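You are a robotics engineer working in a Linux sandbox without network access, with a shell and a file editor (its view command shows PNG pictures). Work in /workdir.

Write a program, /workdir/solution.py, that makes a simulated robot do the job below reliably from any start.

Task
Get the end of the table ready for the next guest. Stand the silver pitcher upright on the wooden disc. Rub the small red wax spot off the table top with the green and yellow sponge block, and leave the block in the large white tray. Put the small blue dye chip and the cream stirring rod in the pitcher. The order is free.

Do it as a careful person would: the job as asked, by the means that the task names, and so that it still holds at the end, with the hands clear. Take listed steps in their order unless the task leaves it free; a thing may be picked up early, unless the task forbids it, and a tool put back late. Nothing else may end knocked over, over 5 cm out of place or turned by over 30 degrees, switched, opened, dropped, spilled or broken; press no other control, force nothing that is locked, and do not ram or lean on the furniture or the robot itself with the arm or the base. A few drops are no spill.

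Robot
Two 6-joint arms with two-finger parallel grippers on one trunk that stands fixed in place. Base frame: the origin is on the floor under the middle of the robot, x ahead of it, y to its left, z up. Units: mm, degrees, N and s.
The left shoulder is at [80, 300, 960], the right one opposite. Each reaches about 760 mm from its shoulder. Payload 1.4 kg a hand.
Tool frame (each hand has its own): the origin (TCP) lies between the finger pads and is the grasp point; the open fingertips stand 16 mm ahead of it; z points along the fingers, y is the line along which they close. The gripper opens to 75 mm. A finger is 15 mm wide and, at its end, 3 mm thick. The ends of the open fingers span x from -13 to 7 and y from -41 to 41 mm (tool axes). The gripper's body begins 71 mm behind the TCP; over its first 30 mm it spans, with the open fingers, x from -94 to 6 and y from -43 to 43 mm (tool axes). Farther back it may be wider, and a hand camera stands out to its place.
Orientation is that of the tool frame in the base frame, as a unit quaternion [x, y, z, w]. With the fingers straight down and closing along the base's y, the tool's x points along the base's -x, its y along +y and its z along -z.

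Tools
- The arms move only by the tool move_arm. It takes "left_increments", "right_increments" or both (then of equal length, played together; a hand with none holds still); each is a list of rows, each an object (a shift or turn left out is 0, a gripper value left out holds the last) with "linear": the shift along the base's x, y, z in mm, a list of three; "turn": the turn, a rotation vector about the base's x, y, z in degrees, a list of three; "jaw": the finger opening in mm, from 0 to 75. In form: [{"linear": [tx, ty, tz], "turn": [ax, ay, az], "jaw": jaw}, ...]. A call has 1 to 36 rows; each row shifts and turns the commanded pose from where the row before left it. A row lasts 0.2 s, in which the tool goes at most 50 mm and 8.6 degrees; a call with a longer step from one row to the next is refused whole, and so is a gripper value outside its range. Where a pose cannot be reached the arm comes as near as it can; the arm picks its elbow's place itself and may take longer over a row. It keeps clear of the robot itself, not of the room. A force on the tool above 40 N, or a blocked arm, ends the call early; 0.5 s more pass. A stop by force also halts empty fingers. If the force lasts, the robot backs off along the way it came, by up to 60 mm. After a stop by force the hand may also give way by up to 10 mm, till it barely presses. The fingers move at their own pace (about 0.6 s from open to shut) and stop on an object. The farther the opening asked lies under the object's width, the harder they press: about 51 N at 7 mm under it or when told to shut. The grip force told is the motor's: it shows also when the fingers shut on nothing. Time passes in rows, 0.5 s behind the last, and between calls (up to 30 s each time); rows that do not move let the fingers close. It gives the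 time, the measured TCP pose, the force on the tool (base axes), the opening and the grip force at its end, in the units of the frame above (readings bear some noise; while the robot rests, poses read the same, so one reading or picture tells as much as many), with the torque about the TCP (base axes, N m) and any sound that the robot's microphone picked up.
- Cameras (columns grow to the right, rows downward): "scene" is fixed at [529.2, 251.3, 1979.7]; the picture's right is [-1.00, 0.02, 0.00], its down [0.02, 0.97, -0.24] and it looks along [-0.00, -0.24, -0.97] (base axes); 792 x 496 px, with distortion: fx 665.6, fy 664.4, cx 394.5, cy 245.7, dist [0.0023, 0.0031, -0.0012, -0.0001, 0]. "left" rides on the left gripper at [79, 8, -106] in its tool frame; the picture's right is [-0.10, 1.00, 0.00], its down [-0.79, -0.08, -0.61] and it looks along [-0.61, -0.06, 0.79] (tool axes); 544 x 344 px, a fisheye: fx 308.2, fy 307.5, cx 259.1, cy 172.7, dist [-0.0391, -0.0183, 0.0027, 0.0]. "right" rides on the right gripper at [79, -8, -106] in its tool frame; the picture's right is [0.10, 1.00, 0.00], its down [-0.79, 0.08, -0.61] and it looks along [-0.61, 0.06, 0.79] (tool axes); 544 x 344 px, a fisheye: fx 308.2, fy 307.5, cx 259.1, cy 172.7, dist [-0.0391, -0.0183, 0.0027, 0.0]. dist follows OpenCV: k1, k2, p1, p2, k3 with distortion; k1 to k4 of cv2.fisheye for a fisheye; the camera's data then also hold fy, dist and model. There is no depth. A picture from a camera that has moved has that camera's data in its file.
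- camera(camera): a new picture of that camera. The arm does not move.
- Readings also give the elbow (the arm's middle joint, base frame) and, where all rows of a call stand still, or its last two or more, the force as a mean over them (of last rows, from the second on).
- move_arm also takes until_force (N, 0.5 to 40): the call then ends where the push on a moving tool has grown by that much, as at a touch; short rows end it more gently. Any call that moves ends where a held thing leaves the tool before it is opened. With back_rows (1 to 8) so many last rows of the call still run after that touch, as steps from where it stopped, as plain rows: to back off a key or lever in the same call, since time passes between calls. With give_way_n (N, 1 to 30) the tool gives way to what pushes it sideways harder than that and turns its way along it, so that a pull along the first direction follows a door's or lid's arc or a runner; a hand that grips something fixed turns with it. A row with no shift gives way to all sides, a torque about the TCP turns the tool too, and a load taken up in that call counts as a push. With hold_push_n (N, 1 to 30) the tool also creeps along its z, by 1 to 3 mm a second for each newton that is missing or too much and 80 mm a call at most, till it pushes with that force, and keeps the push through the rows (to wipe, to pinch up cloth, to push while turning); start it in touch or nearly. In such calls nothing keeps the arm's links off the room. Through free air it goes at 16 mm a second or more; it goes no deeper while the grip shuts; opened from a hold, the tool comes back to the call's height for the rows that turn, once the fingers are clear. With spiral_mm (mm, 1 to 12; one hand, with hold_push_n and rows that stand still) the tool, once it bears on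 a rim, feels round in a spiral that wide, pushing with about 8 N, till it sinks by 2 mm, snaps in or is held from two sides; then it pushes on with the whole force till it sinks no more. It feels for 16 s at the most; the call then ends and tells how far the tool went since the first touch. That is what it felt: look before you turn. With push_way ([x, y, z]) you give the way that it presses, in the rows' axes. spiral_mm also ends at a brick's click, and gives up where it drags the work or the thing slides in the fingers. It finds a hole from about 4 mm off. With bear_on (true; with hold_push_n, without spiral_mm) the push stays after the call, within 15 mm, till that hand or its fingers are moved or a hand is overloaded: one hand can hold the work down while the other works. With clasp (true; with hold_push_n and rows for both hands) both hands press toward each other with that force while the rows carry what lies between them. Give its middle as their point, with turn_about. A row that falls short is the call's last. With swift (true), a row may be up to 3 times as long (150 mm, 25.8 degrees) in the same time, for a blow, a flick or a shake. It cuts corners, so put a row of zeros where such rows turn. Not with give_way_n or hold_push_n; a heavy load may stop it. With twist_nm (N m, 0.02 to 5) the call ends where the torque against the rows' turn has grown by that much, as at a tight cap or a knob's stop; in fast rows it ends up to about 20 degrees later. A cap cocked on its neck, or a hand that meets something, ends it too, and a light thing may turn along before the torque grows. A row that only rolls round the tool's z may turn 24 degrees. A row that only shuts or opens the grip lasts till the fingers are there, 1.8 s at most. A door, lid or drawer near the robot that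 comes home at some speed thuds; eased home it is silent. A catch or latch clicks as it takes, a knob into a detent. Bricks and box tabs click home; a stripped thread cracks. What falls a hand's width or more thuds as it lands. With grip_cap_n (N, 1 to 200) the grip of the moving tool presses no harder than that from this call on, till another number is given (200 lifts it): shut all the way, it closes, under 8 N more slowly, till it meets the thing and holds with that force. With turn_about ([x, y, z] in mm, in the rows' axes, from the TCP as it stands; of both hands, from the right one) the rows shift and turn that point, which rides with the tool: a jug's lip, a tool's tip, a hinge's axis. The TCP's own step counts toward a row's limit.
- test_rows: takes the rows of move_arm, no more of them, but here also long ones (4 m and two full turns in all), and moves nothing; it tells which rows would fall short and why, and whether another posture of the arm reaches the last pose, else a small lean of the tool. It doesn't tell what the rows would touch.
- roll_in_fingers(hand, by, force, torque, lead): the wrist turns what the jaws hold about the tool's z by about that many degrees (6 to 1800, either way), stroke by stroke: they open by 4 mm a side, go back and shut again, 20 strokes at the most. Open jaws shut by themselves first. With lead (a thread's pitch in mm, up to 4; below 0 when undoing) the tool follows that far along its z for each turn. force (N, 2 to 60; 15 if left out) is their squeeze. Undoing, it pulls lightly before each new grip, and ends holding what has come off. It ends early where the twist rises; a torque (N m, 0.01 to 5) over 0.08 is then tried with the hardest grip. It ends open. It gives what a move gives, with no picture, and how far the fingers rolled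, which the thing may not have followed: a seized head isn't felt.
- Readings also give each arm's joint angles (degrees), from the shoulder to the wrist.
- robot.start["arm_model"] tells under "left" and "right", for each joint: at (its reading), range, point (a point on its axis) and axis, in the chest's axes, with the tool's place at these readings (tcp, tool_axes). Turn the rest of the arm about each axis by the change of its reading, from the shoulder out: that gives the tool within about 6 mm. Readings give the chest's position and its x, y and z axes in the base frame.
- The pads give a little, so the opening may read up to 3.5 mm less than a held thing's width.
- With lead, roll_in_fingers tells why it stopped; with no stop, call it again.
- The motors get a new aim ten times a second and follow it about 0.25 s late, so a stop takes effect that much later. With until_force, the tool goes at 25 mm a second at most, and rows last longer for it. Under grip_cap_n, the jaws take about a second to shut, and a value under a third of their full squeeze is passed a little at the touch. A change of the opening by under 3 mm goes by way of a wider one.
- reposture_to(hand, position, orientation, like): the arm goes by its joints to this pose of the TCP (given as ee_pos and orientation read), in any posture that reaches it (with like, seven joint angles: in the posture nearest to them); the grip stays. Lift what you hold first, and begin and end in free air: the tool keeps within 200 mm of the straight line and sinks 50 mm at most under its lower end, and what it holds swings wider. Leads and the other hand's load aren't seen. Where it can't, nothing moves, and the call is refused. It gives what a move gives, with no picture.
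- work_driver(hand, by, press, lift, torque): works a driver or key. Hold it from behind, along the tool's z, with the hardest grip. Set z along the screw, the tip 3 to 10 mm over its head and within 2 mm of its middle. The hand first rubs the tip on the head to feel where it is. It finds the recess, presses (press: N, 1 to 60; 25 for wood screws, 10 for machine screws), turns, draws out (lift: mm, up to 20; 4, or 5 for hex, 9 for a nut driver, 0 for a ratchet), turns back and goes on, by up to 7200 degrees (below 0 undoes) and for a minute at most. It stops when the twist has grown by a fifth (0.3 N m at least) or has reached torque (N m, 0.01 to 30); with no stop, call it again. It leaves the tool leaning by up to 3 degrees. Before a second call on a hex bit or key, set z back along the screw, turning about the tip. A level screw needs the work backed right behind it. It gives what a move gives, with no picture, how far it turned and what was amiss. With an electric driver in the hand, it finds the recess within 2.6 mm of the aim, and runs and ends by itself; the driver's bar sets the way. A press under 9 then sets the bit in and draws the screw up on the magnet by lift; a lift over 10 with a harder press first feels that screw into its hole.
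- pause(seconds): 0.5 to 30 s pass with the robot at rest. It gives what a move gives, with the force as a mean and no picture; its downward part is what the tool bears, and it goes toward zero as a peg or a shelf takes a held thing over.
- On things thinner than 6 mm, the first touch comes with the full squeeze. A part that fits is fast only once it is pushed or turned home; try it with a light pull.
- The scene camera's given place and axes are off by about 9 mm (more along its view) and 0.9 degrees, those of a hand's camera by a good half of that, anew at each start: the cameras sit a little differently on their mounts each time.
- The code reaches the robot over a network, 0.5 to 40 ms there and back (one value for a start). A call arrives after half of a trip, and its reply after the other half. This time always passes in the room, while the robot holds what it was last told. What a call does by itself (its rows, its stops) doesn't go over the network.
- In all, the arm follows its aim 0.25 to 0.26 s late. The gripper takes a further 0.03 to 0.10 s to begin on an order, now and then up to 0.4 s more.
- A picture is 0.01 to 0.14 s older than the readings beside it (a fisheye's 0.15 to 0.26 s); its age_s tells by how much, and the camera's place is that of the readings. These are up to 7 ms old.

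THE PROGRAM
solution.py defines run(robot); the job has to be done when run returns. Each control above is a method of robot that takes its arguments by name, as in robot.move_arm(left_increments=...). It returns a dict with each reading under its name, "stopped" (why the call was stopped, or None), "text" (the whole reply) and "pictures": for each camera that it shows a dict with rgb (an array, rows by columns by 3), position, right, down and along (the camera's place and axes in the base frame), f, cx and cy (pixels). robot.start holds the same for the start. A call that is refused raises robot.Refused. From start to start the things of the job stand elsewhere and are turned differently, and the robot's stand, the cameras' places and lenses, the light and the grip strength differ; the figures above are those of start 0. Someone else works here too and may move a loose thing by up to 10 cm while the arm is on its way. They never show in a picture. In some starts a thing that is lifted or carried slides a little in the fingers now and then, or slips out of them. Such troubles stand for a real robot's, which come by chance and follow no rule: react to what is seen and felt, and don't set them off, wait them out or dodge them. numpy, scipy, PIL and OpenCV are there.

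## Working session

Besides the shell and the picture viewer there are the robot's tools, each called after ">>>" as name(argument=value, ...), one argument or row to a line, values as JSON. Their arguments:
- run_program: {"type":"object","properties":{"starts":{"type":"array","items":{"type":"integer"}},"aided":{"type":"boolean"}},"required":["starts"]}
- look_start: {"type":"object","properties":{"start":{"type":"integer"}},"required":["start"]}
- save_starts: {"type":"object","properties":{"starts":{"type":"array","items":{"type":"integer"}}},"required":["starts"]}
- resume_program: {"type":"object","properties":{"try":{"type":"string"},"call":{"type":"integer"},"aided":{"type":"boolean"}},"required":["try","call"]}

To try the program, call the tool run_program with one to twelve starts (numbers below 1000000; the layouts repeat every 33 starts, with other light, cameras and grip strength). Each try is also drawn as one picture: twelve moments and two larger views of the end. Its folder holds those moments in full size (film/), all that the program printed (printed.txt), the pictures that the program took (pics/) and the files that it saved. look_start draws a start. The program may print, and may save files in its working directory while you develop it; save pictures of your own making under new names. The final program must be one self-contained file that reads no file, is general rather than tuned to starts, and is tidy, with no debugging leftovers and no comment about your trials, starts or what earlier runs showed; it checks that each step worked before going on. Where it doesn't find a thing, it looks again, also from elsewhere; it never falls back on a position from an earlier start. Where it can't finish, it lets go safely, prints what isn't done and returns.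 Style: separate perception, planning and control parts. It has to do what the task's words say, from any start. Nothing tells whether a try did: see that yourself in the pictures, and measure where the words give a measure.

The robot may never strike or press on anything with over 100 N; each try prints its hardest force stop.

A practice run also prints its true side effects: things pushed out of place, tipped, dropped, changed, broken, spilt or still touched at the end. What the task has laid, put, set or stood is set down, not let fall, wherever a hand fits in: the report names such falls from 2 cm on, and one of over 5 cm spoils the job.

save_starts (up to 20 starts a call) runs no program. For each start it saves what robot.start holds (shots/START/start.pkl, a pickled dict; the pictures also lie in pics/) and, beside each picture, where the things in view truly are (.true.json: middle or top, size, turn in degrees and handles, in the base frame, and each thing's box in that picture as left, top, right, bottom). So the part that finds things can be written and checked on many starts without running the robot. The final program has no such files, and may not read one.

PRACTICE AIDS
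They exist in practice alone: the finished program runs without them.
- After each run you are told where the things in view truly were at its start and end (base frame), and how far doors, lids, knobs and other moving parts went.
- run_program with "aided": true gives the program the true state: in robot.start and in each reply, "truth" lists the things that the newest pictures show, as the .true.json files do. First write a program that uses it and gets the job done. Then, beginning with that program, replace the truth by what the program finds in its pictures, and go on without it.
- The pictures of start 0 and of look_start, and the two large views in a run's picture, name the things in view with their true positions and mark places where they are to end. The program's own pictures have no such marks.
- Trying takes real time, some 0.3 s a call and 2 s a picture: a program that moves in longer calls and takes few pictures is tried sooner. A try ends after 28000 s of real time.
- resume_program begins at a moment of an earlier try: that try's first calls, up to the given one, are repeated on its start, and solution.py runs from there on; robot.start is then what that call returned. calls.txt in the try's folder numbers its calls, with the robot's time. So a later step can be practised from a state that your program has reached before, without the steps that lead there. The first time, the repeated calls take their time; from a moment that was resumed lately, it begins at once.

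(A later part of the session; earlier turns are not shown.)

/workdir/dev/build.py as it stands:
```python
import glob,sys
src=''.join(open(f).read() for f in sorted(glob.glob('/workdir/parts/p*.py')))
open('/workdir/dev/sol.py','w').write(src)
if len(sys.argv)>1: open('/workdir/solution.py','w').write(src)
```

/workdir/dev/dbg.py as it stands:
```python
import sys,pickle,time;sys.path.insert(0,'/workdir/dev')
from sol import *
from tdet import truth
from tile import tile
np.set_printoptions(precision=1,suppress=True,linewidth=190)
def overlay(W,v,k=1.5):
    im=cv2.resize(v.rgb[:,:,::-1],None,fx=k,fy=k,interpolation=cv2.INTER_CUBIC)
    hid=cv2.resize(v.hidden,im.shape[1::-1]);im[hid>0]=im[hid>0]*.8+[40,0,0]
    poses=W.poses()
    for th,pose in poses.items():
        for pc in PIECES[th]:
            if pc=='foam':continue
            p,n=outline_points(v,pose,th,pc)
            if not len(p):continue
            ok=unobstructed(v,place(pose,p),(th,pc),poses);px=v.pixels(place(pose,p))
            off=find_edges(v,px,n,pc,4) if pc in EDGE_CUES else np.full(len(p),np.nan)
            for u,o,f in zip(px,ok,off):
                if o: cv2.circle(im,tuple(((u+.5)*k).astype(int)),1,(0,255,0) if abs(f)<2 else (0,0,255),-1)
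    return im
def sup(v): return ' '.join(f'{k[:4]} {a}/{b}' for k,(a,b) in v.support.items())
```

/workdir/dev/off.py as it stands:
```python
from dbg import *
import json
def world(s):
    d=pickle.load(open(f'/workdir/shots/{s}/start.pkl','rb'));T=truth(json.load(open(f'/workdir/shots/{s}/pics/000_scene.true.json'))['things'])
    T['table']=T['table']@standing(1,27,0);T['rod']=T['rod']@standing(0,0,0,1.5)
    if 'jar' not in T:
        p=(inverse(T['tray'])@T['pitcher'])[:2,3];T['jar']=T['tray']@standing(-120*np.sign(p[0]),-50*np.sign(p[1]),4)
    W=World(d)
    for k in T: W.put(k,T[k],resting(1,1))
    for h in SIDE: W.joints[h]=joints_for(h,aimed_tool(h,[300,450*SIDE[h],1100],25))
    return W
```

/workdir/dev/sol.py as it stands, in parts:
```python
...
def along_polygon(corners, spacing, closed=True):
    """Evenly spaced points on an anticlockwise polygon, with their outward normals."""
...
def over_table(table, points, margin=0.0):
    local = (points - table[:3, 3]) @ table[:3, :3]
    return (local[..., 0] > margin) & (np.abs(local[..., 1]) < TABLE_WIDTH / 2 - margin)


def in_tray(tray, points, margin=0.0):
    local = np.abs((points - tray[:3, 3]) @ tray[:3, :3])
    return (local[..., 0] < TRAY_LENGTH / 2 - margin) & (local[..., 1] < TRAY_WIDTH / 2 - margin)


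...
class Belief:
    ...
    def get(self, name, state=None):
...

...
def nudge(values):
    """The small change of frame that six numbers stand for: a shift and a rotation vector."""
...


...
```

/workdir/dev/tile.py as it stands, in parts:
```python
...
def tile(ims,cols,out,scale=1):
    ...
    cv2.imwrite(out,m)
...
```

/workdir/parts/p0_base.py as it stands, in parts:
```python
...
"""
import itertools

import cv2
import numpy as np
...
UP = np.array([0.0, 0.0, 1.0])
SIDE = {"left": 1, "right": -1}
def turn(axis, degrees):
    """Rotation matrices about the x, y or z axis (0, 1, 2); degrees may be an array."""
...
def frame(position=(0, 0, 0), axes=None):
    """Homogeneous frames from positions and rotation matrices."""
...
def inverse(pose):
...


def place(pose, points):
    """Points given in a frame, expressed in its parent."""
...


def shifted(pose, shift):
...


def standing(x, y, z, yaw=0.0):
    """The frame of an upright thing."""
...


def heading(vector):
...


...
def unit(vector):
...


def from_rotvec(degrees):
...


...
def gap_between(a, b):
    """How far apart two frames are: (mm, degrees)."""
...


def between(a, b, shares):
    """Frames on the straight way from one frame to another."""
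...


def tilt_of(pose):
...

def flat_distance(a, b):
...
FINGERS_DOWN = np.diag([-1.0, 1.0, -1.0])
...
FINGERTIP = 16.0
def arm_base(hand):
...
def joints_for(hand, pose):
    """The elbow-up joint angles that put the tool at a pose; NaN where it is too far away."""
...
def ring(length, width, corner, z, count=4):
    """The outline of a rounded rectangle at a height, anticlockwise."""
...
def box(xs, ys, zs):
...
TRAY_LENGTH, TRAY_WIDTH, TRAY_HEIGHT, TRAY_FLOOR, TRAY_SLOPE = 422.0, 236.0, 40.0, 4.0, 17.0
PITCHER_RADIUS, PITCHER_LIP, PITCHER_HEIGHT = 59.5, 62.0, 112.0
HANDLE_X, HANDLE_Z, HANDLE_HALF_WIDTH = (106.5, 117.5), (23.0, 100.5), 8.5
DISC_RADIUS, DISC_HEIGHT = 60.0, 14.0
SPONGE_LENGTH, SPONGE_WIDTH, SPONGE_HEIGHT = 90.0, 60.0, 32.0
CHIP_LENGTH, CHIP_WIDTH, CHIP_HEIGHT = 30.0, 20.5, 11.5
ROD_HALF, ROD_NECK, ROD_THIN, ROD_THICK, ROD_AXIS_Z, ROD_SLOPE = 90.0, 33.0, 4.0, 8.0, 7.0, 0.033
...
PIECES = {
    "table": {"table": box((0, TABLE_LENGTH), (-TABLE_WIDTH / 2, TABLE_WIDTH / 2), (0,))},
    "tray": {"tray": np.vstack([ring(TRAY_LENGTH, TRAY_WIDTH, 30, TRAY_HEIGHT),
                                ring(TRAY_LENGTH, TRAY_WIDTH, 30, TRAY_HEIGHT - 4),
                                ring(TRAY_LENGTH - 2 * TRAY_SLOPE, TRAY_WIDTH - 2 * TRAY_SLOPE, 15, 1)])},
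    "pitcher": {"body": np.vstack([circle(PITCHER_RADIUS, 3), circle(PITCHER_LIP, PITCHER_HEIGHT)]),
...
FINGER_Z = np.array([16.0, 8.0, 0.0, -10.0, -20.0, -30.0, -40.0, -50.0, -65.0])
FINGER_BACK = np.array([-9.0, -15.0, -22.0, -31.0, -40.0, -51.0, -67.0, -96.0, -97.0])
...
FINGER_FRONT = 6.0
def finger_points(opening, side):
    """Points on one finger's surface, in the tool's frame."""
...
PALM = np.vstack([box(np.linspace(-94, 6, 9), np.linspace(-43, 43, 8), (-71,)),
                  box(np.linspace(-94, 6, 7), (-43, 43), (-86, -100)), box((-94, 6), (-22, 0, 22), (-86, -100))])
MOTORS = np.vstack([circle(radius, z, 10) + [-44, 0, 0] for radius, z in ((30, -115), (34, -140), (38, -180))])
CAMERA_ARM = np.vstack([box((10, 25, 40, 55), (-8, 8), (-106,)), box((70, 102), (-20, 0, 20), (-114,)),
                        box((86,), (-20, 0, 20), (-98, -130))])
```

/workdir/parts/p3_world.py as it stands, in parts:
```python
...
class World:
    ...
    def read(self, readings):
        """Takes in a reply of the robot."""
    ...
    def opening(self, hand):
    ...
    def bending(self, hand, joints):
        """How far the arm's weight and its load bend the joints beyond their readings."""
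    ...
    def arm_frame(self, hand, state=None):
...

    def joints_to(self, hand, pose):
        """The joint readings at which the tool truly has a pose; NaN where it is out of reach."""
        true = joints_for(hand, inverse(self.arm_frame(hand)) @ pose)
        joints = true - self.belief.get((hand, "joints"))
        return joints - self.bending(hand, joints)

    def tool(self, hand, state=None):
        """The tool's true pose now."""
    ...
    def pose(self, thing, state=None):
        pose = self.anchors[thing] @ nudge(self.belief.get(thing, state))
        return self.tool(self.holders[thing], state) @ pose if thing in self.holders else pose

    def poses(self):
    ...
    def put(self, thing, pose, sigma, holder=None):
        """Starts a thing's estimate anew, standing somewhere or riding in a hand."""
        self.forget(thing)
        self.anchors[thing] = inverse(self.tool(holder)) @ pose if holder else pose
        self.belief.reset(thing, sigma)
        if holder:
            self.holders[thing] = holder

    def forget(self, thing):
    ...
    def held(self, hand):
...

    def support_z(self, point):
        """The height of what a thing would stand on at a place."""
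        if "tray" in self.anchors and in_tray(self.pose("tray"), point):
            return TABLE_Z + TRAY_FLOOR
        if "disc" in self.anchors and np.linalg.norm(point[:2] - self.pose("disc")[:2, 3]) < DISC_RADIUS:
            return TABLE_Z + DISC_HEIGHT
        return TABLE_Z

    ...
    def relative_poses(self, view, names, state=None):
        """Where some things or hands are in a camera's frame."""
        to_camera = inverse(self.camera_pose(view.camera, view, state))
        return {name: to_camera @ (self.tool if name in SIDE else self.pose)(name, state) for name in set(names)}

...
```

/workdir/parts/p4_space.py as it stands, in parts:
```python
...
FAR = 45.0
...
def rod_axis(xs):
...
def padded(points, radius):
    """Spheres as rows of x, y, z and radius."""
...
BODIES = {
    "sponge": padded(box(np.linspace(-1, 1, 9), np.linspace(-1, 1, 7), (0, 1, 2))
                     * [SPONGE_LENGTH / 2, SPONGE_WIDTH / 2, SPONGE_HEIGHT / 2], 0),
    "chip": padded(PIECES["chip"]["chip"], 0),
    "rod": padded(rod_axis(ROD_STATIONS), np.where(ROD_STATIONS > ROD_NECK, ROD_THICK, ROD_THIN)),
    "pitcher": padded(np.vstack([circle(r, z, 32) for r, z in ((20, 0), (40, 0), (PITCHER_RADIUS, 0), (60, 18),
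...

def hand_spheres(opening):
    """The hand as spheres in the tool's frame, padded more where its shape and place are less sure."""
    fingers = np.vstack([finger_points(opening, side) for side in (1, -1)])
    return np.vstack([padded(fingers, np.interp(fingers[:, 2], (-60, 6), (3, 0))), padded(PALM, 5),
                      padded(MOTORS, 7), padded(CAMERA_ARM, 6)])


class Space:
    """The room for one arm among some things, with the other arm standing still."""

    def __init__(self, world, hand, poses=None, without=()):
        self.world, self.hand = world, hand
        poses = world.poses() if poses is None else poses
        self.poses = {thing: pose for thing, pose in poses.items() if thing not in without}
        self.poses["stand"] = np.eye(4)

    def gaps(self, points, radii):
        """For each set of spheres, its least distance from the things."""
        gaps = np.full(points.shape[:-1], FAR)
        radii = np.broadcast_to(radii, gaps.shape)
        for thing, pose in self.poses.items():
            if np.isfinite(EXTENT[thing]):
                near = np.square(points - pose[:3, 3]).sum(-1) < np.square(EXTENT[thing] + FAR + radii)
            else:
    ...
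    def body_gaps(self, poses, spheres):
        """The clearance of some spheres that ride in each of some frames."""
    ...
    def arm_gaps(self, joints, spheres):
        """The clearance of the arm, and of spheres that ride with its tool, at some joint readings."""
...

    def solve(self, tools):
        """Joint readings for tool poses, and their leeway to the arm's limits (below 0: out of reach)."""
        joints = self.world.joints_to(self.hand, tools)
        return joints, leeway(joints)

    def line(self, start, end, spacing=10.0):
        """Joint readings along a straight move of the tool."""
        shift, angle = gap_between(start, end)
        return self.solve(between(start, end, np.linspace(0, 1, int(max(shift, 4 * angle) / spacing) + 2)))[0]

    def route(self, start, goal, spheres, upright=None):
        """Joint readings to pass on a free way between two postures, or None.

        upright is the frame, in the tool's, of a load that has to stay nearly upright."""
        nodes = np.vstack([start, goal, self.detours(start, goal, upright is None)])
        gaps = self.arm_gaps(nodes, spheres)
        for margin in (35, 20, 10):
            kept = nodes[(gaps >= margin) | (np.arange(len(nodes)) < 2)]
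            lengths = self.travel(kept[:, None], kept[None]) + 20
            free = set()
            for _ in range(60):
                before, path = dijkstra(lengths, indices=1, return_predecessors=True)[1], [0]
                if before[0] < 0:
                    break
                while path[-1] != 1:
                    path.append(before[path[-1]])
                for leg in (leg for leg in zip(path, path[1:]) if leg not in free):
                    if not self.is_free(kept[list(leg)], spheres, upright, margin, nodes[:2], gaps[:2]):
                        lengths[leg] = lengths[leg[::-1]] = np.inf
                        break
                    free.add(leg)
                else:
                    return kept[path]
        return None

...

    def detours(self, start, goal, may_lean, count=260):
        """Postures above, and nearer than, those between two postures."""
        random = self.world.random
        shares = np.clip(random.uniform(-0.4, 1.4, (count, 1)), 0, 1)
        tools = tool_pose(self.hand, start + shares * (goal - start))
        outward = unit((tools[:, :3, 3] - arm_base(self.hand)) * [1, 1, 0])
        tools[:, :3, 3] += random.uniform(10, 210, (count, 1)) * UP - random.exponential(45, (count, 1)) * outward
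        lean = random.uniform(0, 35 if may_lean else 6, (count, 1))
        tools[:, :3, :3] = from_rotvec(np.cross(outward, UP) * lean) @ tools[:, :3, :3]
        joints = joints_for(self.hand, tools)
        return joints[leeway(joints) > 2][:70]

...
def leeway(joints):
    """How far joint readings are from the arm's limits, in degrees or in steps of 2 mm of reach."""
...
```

View /workdir/view/m1.png

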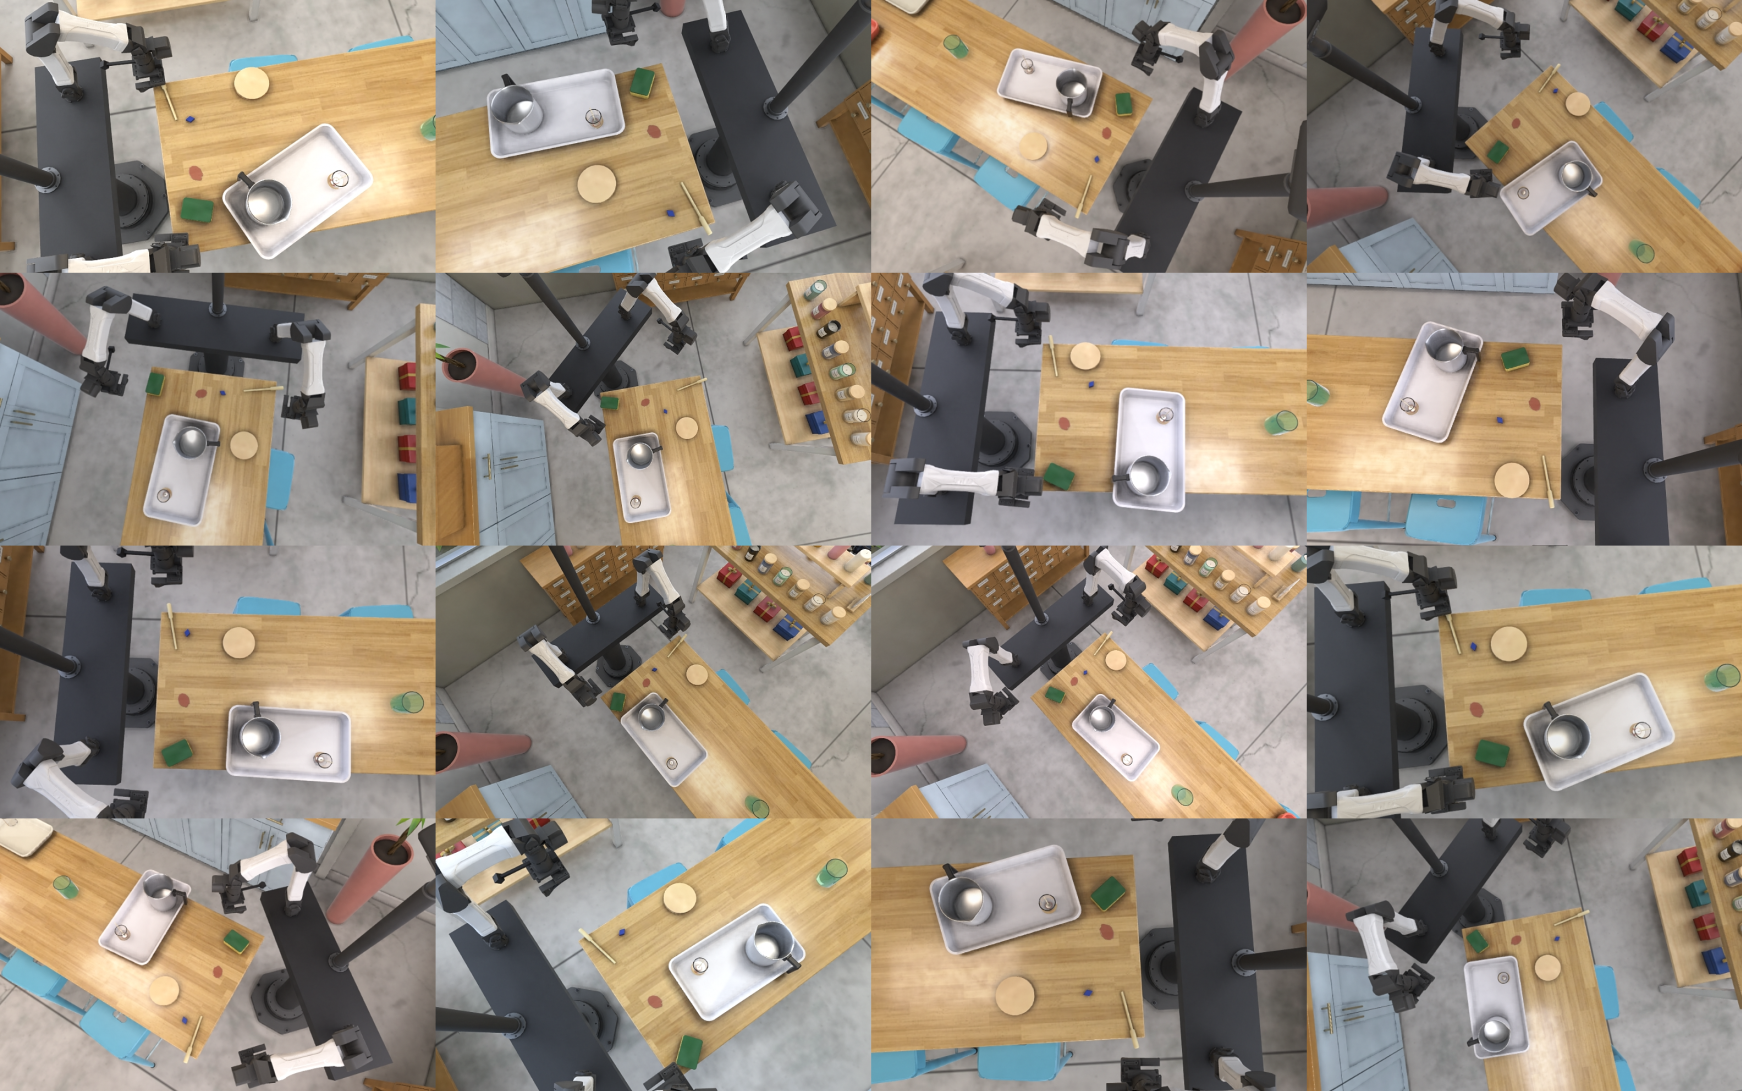

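View /workdir/runs/009_start9/film.png

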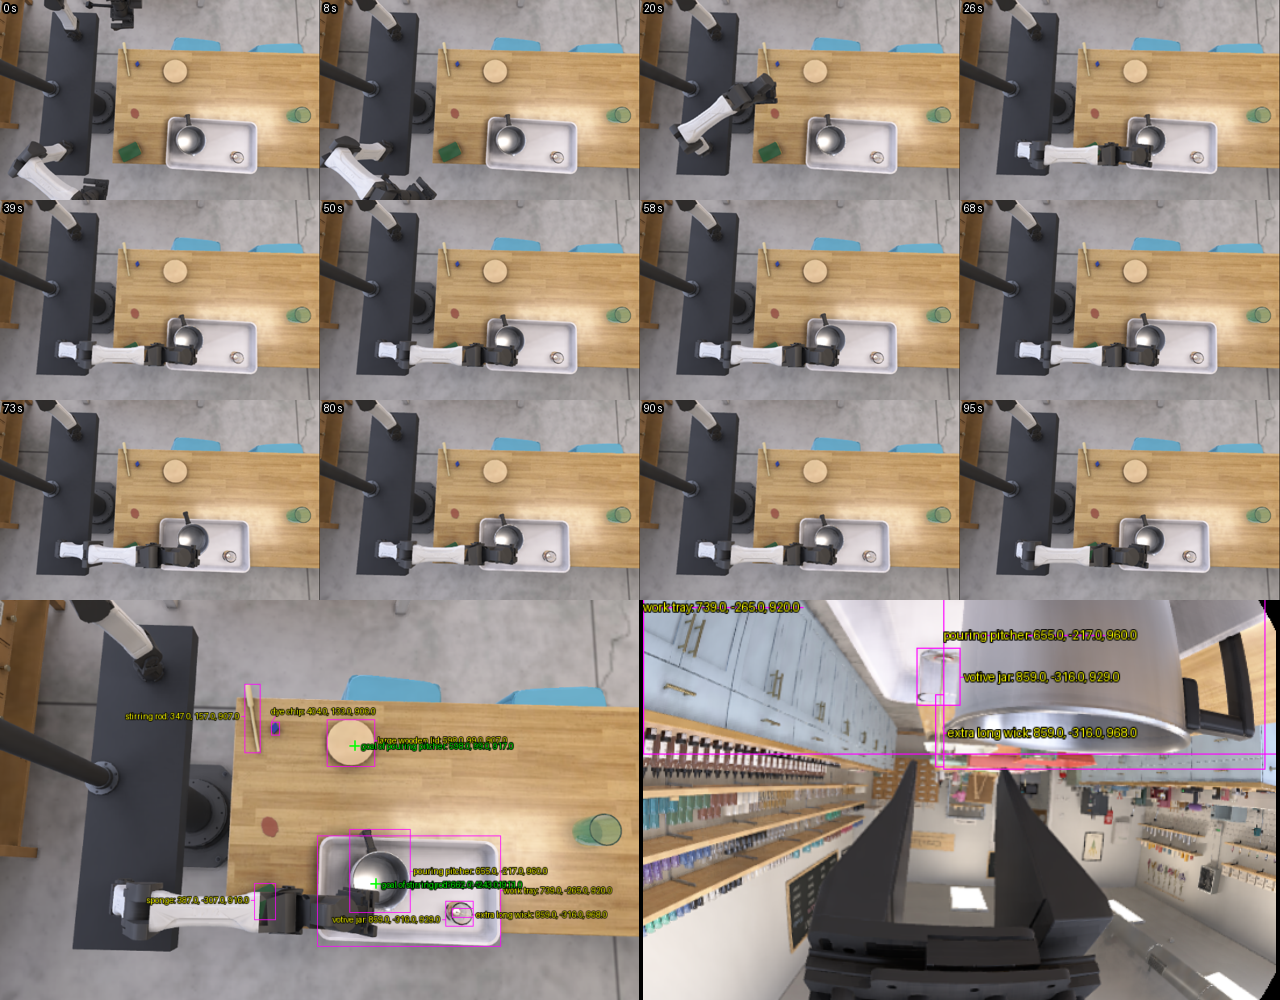

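```bash
cd /workdir; python3 - <<'E'
import re
p='parts/p4_space.py';s=open(p).read()
s=s.replace('''def hand_spheres(opening):
    """The hand as spheres in the tool's frame, padded more where its shape and place are less sure."""
    fingers = np.vstack([finger_points(opening, side) for side in (1, -1)])
    return np.vstack([padded(fingers, np.interp(fingers[:, 2], (-60, 6), (3, 0))), padded(PALM, 5),
                      padded(MOTORS, 7), padded(CAMERA_ARM, 6)])
''','''# The hand as spheres in the tool's frame, padded more where its shape and place are less sure.
HAND_BODY = np.vstack([padded(PALM, 5), padded(MOTORS, 7), padded(CAMERA_ARM, 6)])


def finger_spheres(opening):
    fingers = np.vstack([finger_points(opening, side) for side in (1, -1)])
    return padded(fingers, np.interp(fingers[:, 2], (-60, 6), (3, 0)))


def carried_spheres(world, hand):
    """The spheres of a hand and of all that rides with it, in its tool's frame."""
    spheres = [HAND_BODY, finger_spheres(world.opening(hand))]
    for thing in world.riding_with(hand):
        relative = inverse(world.tool(hand)) @ world.pose(thing)
        spheres.append(padded(place(relative, BODIES[thing][:, :3]), BODIES[thing][:, 3]))
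    return np.vstack(spheres)
''')
s=s.replace('''    """The room for one arm among some things, with the other arm standing still."""

    def __init__(self, world, hand, poses=None, without=()):
        self.world, self.hand = world, hand
        poses = world.poses() if poses is None else poses
        self.poses = {thing: pose for thing, pose in poses.items() if thing not in without}
        self.poses["stand"] = np.eye(4)
''','''    """The room for one arm among some things, the other arm being parked."""

    def __init__(self, world, hand, poses=None, without=()):
        self.world, self.hand = world, hand
        poses = world.poses() if poses is None else poses
        self.poses = {thing: pose for thing, pose in {**poses, "stand": np.eye(4)}.items() if thing not in without}
''')
s=s.replace('''    def solve(self, tools):
        """Joint readings for tool poses, and their leeway to the arm's limits (below 0: out of reach)."""
        joints = self.world.joints_to(self.hand, tools)
        return joints, leeway(joints)

    def line(self, start, end, spacing=10.0):
        """Joint readings along a straight move of the tool."""
        shift, angle = gap_between(start, end)
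        return self.solve(between(start, end, np.linspace(0, 1, int(max(shift, 4 * angle) / spacing) + 2)))[0]

    def route(self, start, goal, spheres, upright=None):''','''    def route(self, start, goal, spheres, upright=None):''')
s=s.replace('''self.detours(start, goal, upright is None)])
        gaps = self.arm_gaps(nodes, spheres)
        for margin in (35, 20, 10):''','''self.detours(start, goal, upright)])
        gaps = self.arm_gaps(nodes, spheres)
        for margin in (35, 20, 10) if upright is None else (20, 10):''')
s=s.replace('''def detours(self, start, goal, may_lean, count=260):''','''def detours(self, start, goal, upright, count=400):''')
s=s.replace('''        tools[:, :3, 3] += random.uniform(10, 210, (count, 1)) * UP - random.exponential(45, (count, 1)) * outward
        lean = random.uniform(0, 35 if may_lean else 6, (count, 1))
        tools[:, :3, :3] = from_rotvec(np.cross(outward, UP) * lean) @ tools[:, :3, :3]
''','''        tools[:, :3, 3] += 210 * random.random((count, 1)) ** 2 * UP - random.exponential(45, (count, 1)) * outward
        if upright is None:
            lean = np.cross(outward, UP) * random.uniform(0, 35, (count, 1))
        else:
            lean = np.degrees(np.cross((tools @ upright)[:, :3, 2], UP))
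        tools[:, :3, :3] = from_rotvec(lean) @ tools[:, :3, :3]
''').replace("[leeway(joints) > 2][:70]","[leeway(joints) > 3][:90]")
open(p,'w').write(s)

p='parts/p3_world.py';s=open(p).read()
s=s.replace('''        pose = self.anchors[thing] @ nudge(self.belief.get(thing, state))
        return self.tool(self.holders[thing], state) @ pose if thing in self.holders else pose
''','''        """Where a thing, or a hand's tool, is."""
        if thing in SIDE:
            return self.tool(thing, state)
        pose = self.anchors[thing] @ nudge(self.belief.get(thing, state))
        return self.pose(self.holders[thing], state) @ pose if thing in self.holders else pose
''')
s=s.replace('''        """Starts a thing's estimate anew, standing somewhere or riding in a hand."""
        self.forget(thing)
        self.anchors[thing] = inverse(self.tool(holder)) @ pose if holder else pose''','''        """Starts a thing's estimate anew, standing somewhere or riding with a hand or another thing."""
        self.forget(thing)
        self.anchors[thing] = inverse(self.pose(holder)) @ pose if holder else pose''')
s=s.replace('''    def support_z(self, point):''','''    def riding_with(self, carrier):
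        """All the things that move with a hand or a thing."""
        riders = [thing for thing, holder in self.holders.items() if holder == carrier]
        return riders + [thing for rider in riders for thing in self.riding_with(rider)]

    def support_z(self, point):''')
s=s.replace("(self.tool if name in SIDE else self.pose)(name, state)","self.pose(name, state)")
s=s.replace('''    def joints_to(self, hand, pose):
        """The joint readings at which the tool truly has a pose; NaN where it is out of reach."""
        true = joints_for(hand, inverse(self.arm_frame(hand)) @ pose)
        joints = true - self.belief.get((hand, "joints"))
        return joints - self.bending(hand, joints)
''','''    def rough_joints(self, hand, pose):
        """The joint readings for a true pose of the tool if nothing bent; NaN where it is out of reach."""
        return joints_for(hand, inverse(self.arm_frame(hand)) @ pose) - self.belief.get((hand, "joints"))

    def joints_to(self, hand, pose):
        """The joint readings at which the tool truly has a pose."""
        joints = self.rough_joints(hand, pose)
        return joints - self.bending(hand, joints)
''')
open(p,'w').write(s)
p='parts/p0_base.py';s=open(p).read()
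s=s.replace("import itertools\n","import itertools\nfrom collections import namedtuple\n")
open(p,'w').write(s)
E
cat > parts/p5_plan.py <<'E'


# ======================================================================================
# Planning: grips, places to put things, and the choice among them
# ======================================================================================

# How each thing is handled: the openings before the grip, in it and after it, the squeeze, and the openings
# that show it to be held.
Hold = namedtuple("Hold", "before shut after squeeze widths")
HOLDS = {"pitcher": Hold(42, 0, 42, 200, (2, 24)), "sponge": Hold(75, 40, 75, 200, (30, 62)),
         "chip": Hold(50, 0, 29, 30, (8, 27)), "rod": Hold(42, 0, 32, 40, (4, 20)), "tray": Hold(40, 0, 40, 20, (0.5, 22))}
STAND_OFF = 60.0
BACKED_OFF = frame((0, 0, -STAND_OFF))
PAD = np.array([[x, 0, z] for z in np.arange(FINGERTIP, -45, -1.0)
                for x in np.arange(FINGER_FRONT, np.interp(-z, -FINGER_Z, FINGER_BACK), -1.0)])


def pinches(point, yaw, leans, cover):
    """Tool frames that close level along a heading, either way round, and lean about it.

    The fingers reach down to the point, and the lowest cover mm of their pads are centred over it."""
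    frames = []
    for flip, lean in itertools.product((-90, 90), leans):
        axes = turn(2, yaw + flip) @ turn(1, lean) @ FINGERS_DOWN
        pad = PAD @ axes.T
        part = pad[pad[:, 2] < pad[:, 2].min() + cover]
        frames.append(frame(point - np.append((part.min(0) + part.max(0))[:2] / 2, part[:, 2].min()), axes))
    return np.array(frames)


def lean_of(tools):
    return 180 - tilt_of(tools)


def pitcher_grips():
    """Pinches of the wall below the rim, clear of handle and spout, and of the handle."""
    wall = pinches((PITCHER_RADIUS + 1, 0, PITCHER_HEIGHT - 30), 0, np.arange(-70, 71, 10), 30)
    rim = np.vstack([standing(0, 0, 0, side * angle) @ wall for side in (1, -1) for angle in range(40, 151, 10)])
    handle = pinches((HANDLE_X[0] + 2, 0, HANDLE_Z[1] - 45), 90, np.arange(-75, 76, 7.5), 45)
    frames = np.vstack([rim, handle[handle[:, 0, 2] < -0.3]])
    return frames, (np.maximum(lean_of(frames) - 50, 0) / 25) ** 2


def sponge_grips():
    frames = pinches((0, 0, 8), 90, np.arange(-45, 46, 7.5), SPONGE_HEIGHT - 8)
    return frames, (lean_of(frames) / 45) ** 2


def chip_grips():
    """Pinches from all sides but the sharp corners, best across two of the chip's faces."""
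    yaws, faces = np.arange(35, 146, 10), np.degrees(np.arctan2(CHIP_LENGTH, CHIP_WIDTH))
    frames = np.array([pinches((0, 0, 1.5), yaw, np.arange(-50, 51, 10), 8) for yaw in yaws])
    askew = np.abs(np.minimum(yaws, 180 - yaws) - faces)
    return frames.reshape(-1, 4, 4), ((lean_of(frames) / 50) ** 2 + 0.5 * (askew[:, None] / 35) ** 2).ravel()


def rod_grips():
    """Pinches of the knob, also rolled about the rod."""
    frames, costs = [], []
    for x, roll in itertools.product((52, 64, 76), np.arange(-60, 61, 12)):
        axis = frame(rod_axis([x])[0])
        level = pinches((0, 0, -ROD_THICK), 90, np.arange(-48, 49, 12), 2 * ROD_THICK)
        frames.append(axis @ frame(axes=turn(0, roll)) @ level)
        costs.append(0.5 * (lean_of(level) / 48) ** 2 + 0.5 * (roll / 45) ** 2 + 0.3 * (x > 70))
    return np.vstack(frames), np.concatenate(costs)


def tray_grips():
    """Pinches of the sloping wall, along its straight parts."""
    slope = frame((-TRAY_SLOPE / 2, 0, TRAY_HEIGHT / 2), turn(1, np.degrees(np.arctan2(TRAY_SLOPE, TRAY_HEIGHT))))
    wall = slope @ pinches((0, 0, -4), 0, np.arange(-45, 46, 15), 24)
    points, normals = along_polygon(ring(TRAY_LENGTH, TRAY_WIDTH, 50, 0), 30)
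    straight = np.abs(normals).max(1) > 0.999
    frames = standing(*points[straight].T, 0, heading(normals[straight]))[:, None] @ wall
    return frames.reshape(-1, 4, 4), np.tile((lean_of(wall) / 70) ** 2, len(frames))


# For each thing: the tool's frames in the thing's own, and what speaks against each of them.
GRIPS = {"pitcher": pitcher_grips(), "sponge": sponge_grips(), "chip": chip_grips(), "rod": rod_grips(),
         "tray": tray_grips()}

# Where a thing may go, in the frame of a base thing: its goals, the poses from which it goes straight to them,
# and what speaks against each.  A station of the tool tells these of the tool instead of its load.
Station = namedtuple("Station", "base goals entries costs of_tool", defaults=[False])
Transfer = namedtuple("Transfer", "cost thing hand grip stations choices")


def strain(value, least, ample):
    """0 where a margin is ample, rising to 1 where it is the least that will do, and infinite below."""
    return np.where(value < least, np.inf, (np.maximum(ample - value, 0) / (ample - least)) ** 2)


def from_above(base, goals, height, costs):
    kept = np.isfinite(costs)
    return Station(base, goals[kept], shifted(goals[kept], height * UP), costs[kept])


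def grid(xs, ys, z, yaws):
    x, y, yaw = box(xs, ys, yaws).T
    return standing(x, y, z, yaw)


# How deep the hand goes into the pitcher: its lean, and the tool's place outward of the axis and above the foot.
DIPS = ((15, -16, 58), (20, -4, 55), (25, 4, 55), (30, 12, 55), (35, 20, 56))


def chip_station():
    """The fingers as deep in the pitcher as the hand allows."""
    dips = np.array([frame((out, 0, z), turn(1, -lean) @ FINGERS_DOWN) for lean, out, z in DIPS])
    goals = (standing(0, 0, 0, np.arange(0, 360, 10))[:, None] @ dips).reshape(-1, 4, 4)
    costs = np.tile([(z - 55) / 6 for _, _, z in DIPS], 36)
    return from_above("pitcher", goals, PITCHER_HEIGHT + FINGERTIP - 40, costs)._replace(of_tool=True)


def leaning_rod(yaws, tip_x, gap):
    """The rod with its thin end on the pitcher's floor and its knob over the rim, in the pitcher's frame."""
    tip = np.array([tip_x, 0, 3 + ROD_THIN + gap / 2])
    to_rim = np.array([PITCHER_RADIUS, 0, PITCHER_HEIGHT]) - tip
    rise = np.arctan2(to_rim[2], to_rim[0]) + np.arcsin((ROD_THICK + gap) / np.linalg.norm(to_rim))
    return standing(0, 0, 0, yaws) @ frame(tip, turn(1, -np.degrees(rise - ROD_SLOPE))) @ \
        frame(-rod_axis([-ROD_HALF + ROD_THIN])[0])


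def rod_station():
    """The rod leaning in the pitcher, away from the handle; it comes from above or along its length."""
    yaws = np.arange(45, 316, 15)
    rolls = [frame(rod_axis([0])[0], turn(0, roll)) @ frame(-rod_axis([0])[0]) for roll in range(-60, 61, 20)]
    goals = np.vstack([leaning_rod(yaws, -40, 5) @ roll for roll in rolls])
    outward = unit(goals[:, :3, 0] * [1, 1, 0])
    entries = np.vstack([shifted(goals, (PITCHER_HEIGHT + 12) * UP + out * outward) for out in (25, 70)])
    return Station("pitcher", np.vstack([goals, goals]), entries, np.zeros(len(entries)))


class Planner:
    """Chooses hands, grips and goals among the things as they stand, or as they are imagined to."""

    def __init__(self, world, poses=None):
        self.world, self.poses = world, world.poses() if poses is None else poses
        self.picks = {}

    def imagine(self, thing, pose, riders=()):
        """A planner for when a thing, with all that rides on it, stands elsewhere."""
        change = pose @ inverse(self.poses[thing])
        moved = [thing, *riders, *self.world.riding_with(thing)]
        return Planner(self.world, {name: change @ old if name in moved else old for name, old in self.poses.items()})

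    def space(self, hand, *without):
        return Space(self.world, hand, self.poses, without)

    def room_around(self, thing, poses, *without):
        """How far a thing would be from the others at some poses."""
        space = self.space(None, thing, "table", *without, *self.world.riding_with(thing))
        return space.body_gaps(poses, BODIES[thing])

    # ---- what speaks against poses of the tool

    def reach_cost(self, hand, *tools):
        return 2 * strain(np.min([leeway(self.world.rough_joints(hand, t)) for t in tools], 0), 3, 12)

    def room_cost(self, hand, opening, tools, without=()):
        """The fingers may come nearer to things than the rest of the arm, and nearest to the table."""
        tools, space = np.array(tools), self.space(hand, *without)
        body = space.arm_gaps(self.world.rough_joints(hand, tools), HAND_BODY).min(0)
        space.poses["table"] = shifted(space.poses["table"], -7 * UP)
        fingers = space.body_gaps(tools, finger_spheres(opening)).min(0)
        return 3 * strain(body, 0, 20) + 2 * strain(fingers, 3, 9)

    def lift_height(self, thing):
        """How far a thing is first raised straight up."""
        if thing == "tray":
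            return 0.0
        return 20.0 + TRAY_HEIGHT * in_tray(self.poses["tray"], self.poses[thing][:3, 3])

    def pick_costs(self, hand, thing):
        if (hand, thing) not in self.picks:
            tools = self.poses[thing] @ GRIPS[thing][0]
            lifted = shifted(tools, self.lift_height(thing) * UP)
            costs = GRIPS[thing][1] + self.reach_cost(hand, tools, tools @ BACKED_OFF, lifted)
            kept = np.isfinite(costs)
            way = [tools[kept] @ frame((0, 0, -back)) for back in (0, STAND_OFF / 3, STAND_OFF)]
            costs[kept] += self.room_cost(hand, HOLDS[thing].before, way)
            self.picks[hand, thing] = costs
        return self.picks[hand, thing]

    def place_costs(self, hand, thing, grips, station, before):
        """For each grip, the cost of its best goal, and that goal's number.

        before is each grip's cost so far; the room is only worked out for the promising pairs."""
        if station.of_tool:
            costs, choices = self.place_costs(hand, thing, np.eye(4)[None], station._replace(of_tool=False), np.zeros(1))
            return costs.repeat(len(grips)), choices.repeat(len(grips))
        goals, entries = (self.poses[station.base] @ poses @ grips[:, None] for poses in station[1:3])
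        leaving = entries if thing == "chip" else goals @ BACKED_OFF
        without = [thing, *self.world.riding_with(thing)] + ["pitcher"] * (thing == "chip")
        bounds = station.costs + self.reach_cost(hand, goals, entries, leaving)
        costs, choices = np.full(len(grips), np.inf), np.zeros(len(grips), int)
        for _ in range(12):
            hopes = np.where(bounds < costs[:, None], bounds + before[:, None], np.inf)
            order = np.argsort(hopes, axis=None)[:80]
            pairs = np.unravel_index(order[hopes.flat[order] < (costs + before).min(initial=99) + 0.5], hopes.shape)
            if not len(pairs[0]):
                break
            exact = bounds[pairs] + self.room_cost(hand, HOLDS[thing].after, [goals[pairs], leaving[pairs]], without)
            bounds[pairs] = np.inf
            for grip, goal, cost in zip(*pairs, exact):
                if cost < costs[grip]:
                    costs[grip], choices[grip] = cost, goal
        return costs, choices

    def transfer(self, thing, *stations):
        """The best hand and grip to take a thing to some stations in turn."""
        best = Transfer(np.inf, thing, None, None, stations, None)
        for hand in SIDE:
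            costs = self.pick_costs(hand, thing)
            kept = np.flatnonzero(costs < best.cost)
            grips, costs, choices = GRIPS[thing][0][kept], costs[kept], []
            for station in stations:
                more, choice = self.place_costs(hand, thing, grips, station, costs)
                costs = costs + more
                choices.append(choice)
            if costs.min(initial=np.inf) < best.cost:
                index = np.argmin(costs)
                best = Transfer(costs[index], thing, hand, grips[index], stations, [c[index] for c in choices])
        return best

    def goal_for_load(self, hand, station):
        """The number of the best goal for what a hand holds, or None."""
        thing = self.world.held(hand)
        grip = inverse(self.poses[thing]) @ self.world.tool(hand)
        costs, choices = self.place_costs(hand, thing, grip[None], station, np.zeros(1))
        return choices[0] if np.isfinite(costs[0]) else None

    # ---- stations

    def disc_station(self):
        """The pitcher in the middle of the disc, or if need be a little nearer to an arm."""
        disc = self.poses["disc"]
        nearer = [12 * unit((arm_base(hand) - disc[:3, 3]) * [1, 1, 0]) @ disc[:3, :3] for hand in SIDE]
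        goals = np.vstack([grid([x], [y], DISC_HEIGHT, range(0, 360, 8)) for x, y, _ in [np.zeros(3), *nearer]])
        room = self.room_around("pitcher", disc @ goals, "disc")
        return from_above("disc", goals, 20, np.linalg.norm(goals[:, :2, 3], axis=1) / 10 + strain(room, 3, 25))

    def tray_station(self):
        """The sponge flat on the tray's floor."""
        goals = grid(np.linspace(-150, 150, 21), np.linspace(-60, 60, 7), TRAY_FLOOR, range(0, 360, 15))
        corners = np.abs(place(goals, PIECES["sponge"]["foam"])[..., :2]).max(1)
        to_wall = (np.array([TRAY_LENGTH, TRAY_WIDTH]) / 2 - TRAY_SLOPE - corners).min(1)
        goals, to_wall = goals[to_wall > 4], to_wall[to_wall > 4]
        room = self.room_around("sponge", self.poses["tray"] @ goals, "tray")
        return from_above("tray", goals, TRAY_HEIGHT + 15, strain(to_wall, 4, 20) + 2 * strain(room, 12, FAR))

    def wax_station(self, middle):
        """The sponge on a point, given in the table's frame, with room to rub."""
        goals = grid([middle[0]], [middle[1]], 0, range(0, 360, 10))
        return from_above("table", goals, 30, 2 * strain(self.room_around("sponge", self.poses["table"] @ goals), 12, FAR))

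    def table_station(self, thing):
        """Free places on the table."""
        goals = grid(np.arange(80, 321, 30), np.arange(-210, 211, 30), 0, range(0, 360, 30))
        return from_above("table", goals, 20, strain(self.room_around(thing, self.poses["table"] @ goals), 15, FAR))

    def filling(self, thing):
        return self.transfer(thing, chip_station() if thing == "chip" else rod_station())

    def staging_station(self, fillings):
        """Places where the pitcher can be filled, and from which it can go on to the disc."""
        table, spots = self.poses["table"], grid(np.arange(75, 330, 25), np.arange(-200, 201, 25), 0, [0])
        room = self.space(None, "pitcher", "table", *self.world.riding_with("pitcher")).body_gaps(
            table @ spots, padded([(0, 0, 15)], PITCHER_RADIUS))
        apart = np.array([flat_distance(table @ spots, frame(arm_base(hand))) for hand in SIDE])
        rough = strain(room, 20, FAR) + (np.abs(apart - 460).mean(0) / 100) ** 2
        for thing in fillings:
            rough += strain(flat_distance(table @ spots, self.poses[thing]), 0, 220) * 3
        onward = {hand: self.disc_costs(hand) for hand in SIDE}
        goals, costs = [np.zeros((0, 4, 4))], [[]]
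        while np.isfinite(rough.min()) and len(goals) < 7 and sum(np.min(c, initial=9) < 1.5 for c in costs) < 2:
            spot = spots[np.argmin(rough)]
            rough[flat_distance(spots, spot) < 45] = np.inf
            goals.append(spot @ standing(0, 0, 0, np.arange(0, 360, 12)))
            costs.append(self.staging_costs(table @ goals[-1], fillings, onward))
        return from_above("table", np.vstack(goals), 20, np.concatenate(costs))

    def disc_costs(self, hand):
        """For each grip of the pitcher, how hard it is to reach over the disc with it."""
        station, (grips, costs) = self.disc_station(), GRIPS["pitcher"]
        goals, entries = (self.poses["disc"] @ poses @ grips[:, None] for poses in station[1:3])
        return costs + (station.costs + self.reach_cost(hand, goals, entries)).min(1, initial=np.inf)

    def staging_costs(self, poses, fillings, onward):
        """What speaks against each way of turning the pitcher at one place."""
        costs = np.full(len(poses), np.inf)
        for hand, later in onward.items():
            kept = np.isfinite(later)
            tools = poses[:, None] @ GRIPS["pitcher"][0][kept]
            picks = self.reach_cost(hand, tools, tools @ BACKED_OFF, shifted(tools, 40 * UP))
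            costs = np.minimum(costs, (later[kept] + picks).min(1, initial=np.inf))
        costs += strain(self.room_around("pitcher", poses), 10, FAR)
        for thing in fillings:
            costs += 2 * strain(flat_distance(poses @ frame((HANDLE_X[1], 0, 0)), self.poses[thing]), 0, 150)
        if np.isfinite(costs.min()):
            there = self.imagine("pitcher", poses[np.argmin(costs)])
            costs += sum(there.filling(thing).cost for thing in fillings)
        return costs

    def pull_station(self):
        """The tray drawn toward the robot over free table, till the pitcher in it can be lifted."""
        tray, table = self.poses["tray"], self.poses["table"]
        riders = [thing for thing in self.poses if thing not in ("tray", "table") and in_tray(tray, self.poses[thing][:3, 3])]
        toward = heading(arm_base(min(SIDE, key=lambda hand: flat_distance(tray, frame(arm_base(hand))))) - tray[:3, 3])
        goals, costs = [], []
        for angle, length in itertools.product(toward + np.arange(-45, 46, 15), range(40, 181, 20)):
            way = between(tray, shifted(tray, length * turn(2, angle)[:, 0]), np.linspace(0.25, 1, 4))
            there = self.imagine("tray", way[-1], riders)
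            borne = over_table(table, np.array([there.poses[thing][:3, 3] for thing in ("tray", "pitcher")]), 60).all()
            cost = strain(self.room_around("tray", way, *riders), 8, 30).max() + length / 100 if borne else np.inf
            if np.isfinite(cost):
                tools = there.poses["pitcher"] @ GRIPS["pitcher"][0]
                lifted = shifted(tools, self.lift_height("pitcher") * UP)
                cost += 2 * min((GRIPS["pitcher"][1] + self.reach_cost(hand, tools, lifted)).min() for hand in SIDE)
            goals.append(inverse(table) @ way[-1])
            costs.append(cost)
        return from_above("table", np.array(goals), 0, np.array(costs))
E
python3 dev/build.py; cat > dev/t_plan.py <<'E'
from off import *
def d(t): 
    return f"{t.cost:.1f}"+(f"{t.hand[0]}/{lean_of(t.grip):.0f}"+('H' if t.thing=='pitcher' and np.hypot(*t.grip[:2,3])>85 else '') if t.hand else '')
for s in eval(sys.argv[1]):
    W=world(s);P=Planner(W);t0=time.process_time();o=[]
    dist=lambda th,h:flat_distance(P.poses[th],frame(arm_base(h)))
    o.append(f"P{dist('pitcher','right'):.0f}/{dist('pitcher','left'):.0f} D{dist('disc','left'):.0f}/{dist('disc','right'):.0f}")
    pick=P.transfer('pitcher');o.append('pick '+d(pick))
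    t=P.transfer('pitcher',P.disc_station());o.append('direct '+d(t))
    Q=P.imagine('pitcher',P.poses['disc']@standing(0,0,14));o.append('@disc '+d(Q.filling('chip'))+' '+d(Q.filling('rod')))
    o.append('spg '+d(P.transfer('sponge',P.wax_station((96,-48)),P.tray_station()))+' '+d(Q.transfer('sponge',Q.wax_station((96,-48)),Q.tray_station())))
    if pick.cost>1.5:
        P=P.imagine('sponge',P.poses['tray']@standing(0,0,4));st=P.pull_station();t=P.transfer('tray',st);o.append('pull '+d(t))
        if t.hand:
            g=P.poses['table']@st.goals[t.choices[0]];o.append(f"{flat_distance(g,P.poses['tray']):.0f}");P=P.imagine('tray',g,['pitcher','jar','sponge'])
    st=P.staging_station(['chip','rod']);t=P.transfer('pitcher',st);o.append('stage '+d(t))
    if t.hand:
        g=P.poses['table']@st.goals[t.choices[0]];Q=P.imagine('pitcher',g)
        o.append(f"{g[:2,3].round()} "+d(Q.filling('chip'))+' '+d(Q.filling('rod'))+' '+d(Q.transfer('pitcher',Q.disc_station())))
    print(s,' | '.join(o),f'{time.process_time()-t0:.0f}s',flush=True)
E
cd dev; export OMP_NUM_THREADS=1; (python3 t_plan.py "range(0,33,2)" > /tmp/a.txt 2>&1 & python3 t_plan.py "range(1,33,2)" > /tmp/b.txt 2>&1; wait); cat /tmp/a.txt /tmp/b.txt | sort -n
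```

```text
0 P624/714 D491/650 | pick inf | direct inf | @disc 1.3l/20 0.5l/27 | spg inf 1.4r/45 | pull 0.6r/23 | 40 | stage 2.2r/50 | [ 426. -148.] inf 0.6l/24 0.0l/45H 11s
1 P598/779 D637/807 | pick 1.5r/50 | direct inf | @disc inf 1.1l/12 | spg inf 1.4r/45 | pull 0.5r/23 | 40 | stage 1.7r/50 | [426. -48.] 0.7r/40 0.5l/24 0.0l/45H 14s
2 P754/889 D597/692 | pick inf | direct inf | @disc inf 0.6l/12 | spg 3.3r/45 3.3r/45 | pull 1.8r/23 | 140 | stage inf 8s
3 P594/688 D589/759 | pick 0.2l/60H | direct 0.2l/60H | @disc inf 0.5l/12 | spg inf 1.3r/38 | stage 0.9l/60H | [376. -23.] 0.2l/20 0.4l/12 0.0l/45H 10s
4 P690/933 D774/788 | pick inf | direct inf | @disc inf inf | spg 2.8r/45 1.7r/45 | pull 1.2r/23 | 60 | stage inf 7s
5 P631/655 D558/739 | pick inf | direct inf | @disc inf 0.5l/12 | spg inf 1.4r/45 | pull 0.7r/23 | 60 | stage 1.1r/50 | [ 376. -123.] 0.2r/20 0.5l/27 0.0l/45H 11s
6 P570/850 D786/728 | pick 0.4r/50 | direct inf | @disc inf inf | spg inf 0.9r/30 | stage 5.6r/50 | [ 463. -211.] 1.5r/40 3.5l/38 3.3l/68H 6s
7 P728/921 D523/723 | pick inf | direct inf | @disc inf 0.5l/27 | spg inf inf | pull inf | stage inf 8s
8 P670/957 D476/545 | pick 0.0r/52H | direct 0.0r/52H | @disc inf 0.5l/27 | spg inf inf | stage 1.0r/52H | [ 376. -123.] 0.5r/20 0.5l/27 0.0l/40 6s
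9 P609/815 D574/670 | pick inf | direct inf | @disc inf 0.6l/24 | spg inf 2.5r/38 | pull 0.5r/23 | 40 | stage 1.0r/50 | [376. -48.] 0.1l/10 0.4l/24 0.0l/45H 10s
10 P636/744 D594/788 | pick inf | direct inf | @disc inf 0.8l/38 | spg inf 2.0r/45 | pull 0.7r/23 | 60 | stage inf 6s
11 P619/753 D443/603 | pick inf | direct inf | @disc 0.2l/20 0.4l/24 | spg inf 1.7r/45 | pull 0.5r/23 | 40 | stage 1.5r/50 | [ 426. -173.] 0.2r/20 0.6l/24 0.0r/45H 10s
12 P663/819 D544/676 | pick inf | direct inf | @disc inf 0.5l/27 | spg inf inf | pull 0.8r/23 | 40 | stage inf 7s
13 P601/971 D745/693 | pick 0.0r/45H | direct 0.0r/52H | @disc inf 5.8l/38 | spg inf 1.4r/45 | stage inf 6s
14 P758/959 D687/718 | pick inf | direct inf | @disc inf 2.1l/42 | spg 5.7r/38 5.7r/38 | pull 1.8r/23 | 140 | stage inf 6s
15 P761/920 D678/733 | pick inf | direct inf | @disc inf 2.8l/42 | spg inf inf | pull 1.8r/23 | 140 | stage inf 11s
16 P609/970 D741/645 | pick inf | direct inf | @disc inf 6.5l/38 | spg 0.5r/15 0.5r/15 | pull 0.5r/23 | 40 | stage inf 4s
17 P770/760 D529/731 | pick inf | direct inf | @disc inf 0.5l/12 | spg inf inf | pull 2.0r/23 | 140 | stage inf 8s
18 P706/1020 D823/770 | pick inf | direct inf | @disc inf inf | spg 1.3r/30 1.3r/30 | pull 1.2r/23 | 80 | stage inf 7s
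19 P615/805 D658/743 | pick inf | direct inf | @disc inf 1.2l/42 | spg inf 1.5r/45 | pull 0.5r/23 | 40 | stage inf 5s
20 P664/993 D836/771 | pick inf | direct inf | @disc inf inf | spg 2.1r/30 2.1r/30 | pull 0.8r/23 | 40 | stage inf 7s
21 P666/785 D641/728 | pick inf | direct inf | @disc inf 1.2l/27 | spg inf inf | pull 0.9r/23 | 40 | stage inf 7s
22 P566/768 D712/714 | pick 0.4r/50 | direct inf | @disc inf 3.1l/33 | spg inf 1.0r/38 | stage 1.9r/50 | [ 426. -148.] 1.0r/40 0.6l/24 0.0l/52H 9s
23 P602/756 D603/723 | pick 2.2r/50 | direct inf | @disc inf 0.8l/38 | spg inf inf | pull 0.5r/23 | 40 | stage 1.3r/50 | [376. -73.] 0.4l/20 0.4l/24 0.0l/45H 8s
24 P614/981 D794/764 | pick inf | direct inf | @disc inf inf | spg 0.4r/15 0.4r/15 | pull 0.5r/23 | 40 | stage inf 5s
25 P606/733 D662/809 | pick inf | direct inf | @disc inf 1.2l/12 | spg inf 1.4r/45 | pull 0.5r/23 | 40 | stage 1.1r/50 | [426. -23.] 0.2l/10 0.4l/24 0.0l/45H 9s
26 P621/833 D598/626 | pick inf | direct inf | @disc inf 0.8l/38 | spg inf 1.6r/45 | pull 0.5r/23 | 40 | stage 1.6r/50 | [ 426. -198.] 0.2r/20 0.8l/38 0.0r/45H 7s
27 P636/744 D636/732 | pick inf | direct inf | @disc inf 0.9l/38 | spg inf 1.6r/45 | pull 0.7r/23 | 60 | stage 1.7r/50 | [476.  52.] 0.5l/30 0.5l/27 0.0l/45H 6s
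28 P741/945 D644/707 | pick inf | direct inf | @disc inf 1.2l/42 | spg 3.0r/38 3.0r/38 | pull 1.6r/23 | 120 | stage inf 6s
29 P577/675 D561/701 | pick 0.5r/50 | direct inf | @disc inf 0.6l/24 | spg inf 1.1r/38 | stage 1.5r/50 | [451. 177.] 0.2l/20 0.4l/24 0.1l/50 8s
30 P547/830 D788/736 | pick 0.3r/50 | direct inf | @disc inf inf | spg inf 0.8r/30 | stage 6.9r/50 | [ 498. -176.] 1.1r/40 4.3l/38 0.9l/68H 7s
31 P762/937 D594/710 | pick inf | direct inf | @disc inf 0.7l/24 | spg inf inf | pull 1.8r/23 | 140 | stage inf 3s
32 P669/722 D489/695 | pick inf | direct inf | @disc 0.8l/0 0.4l/12 | spg inf inf | pull 1.0r/23 | 40 | stage inf 11s
```

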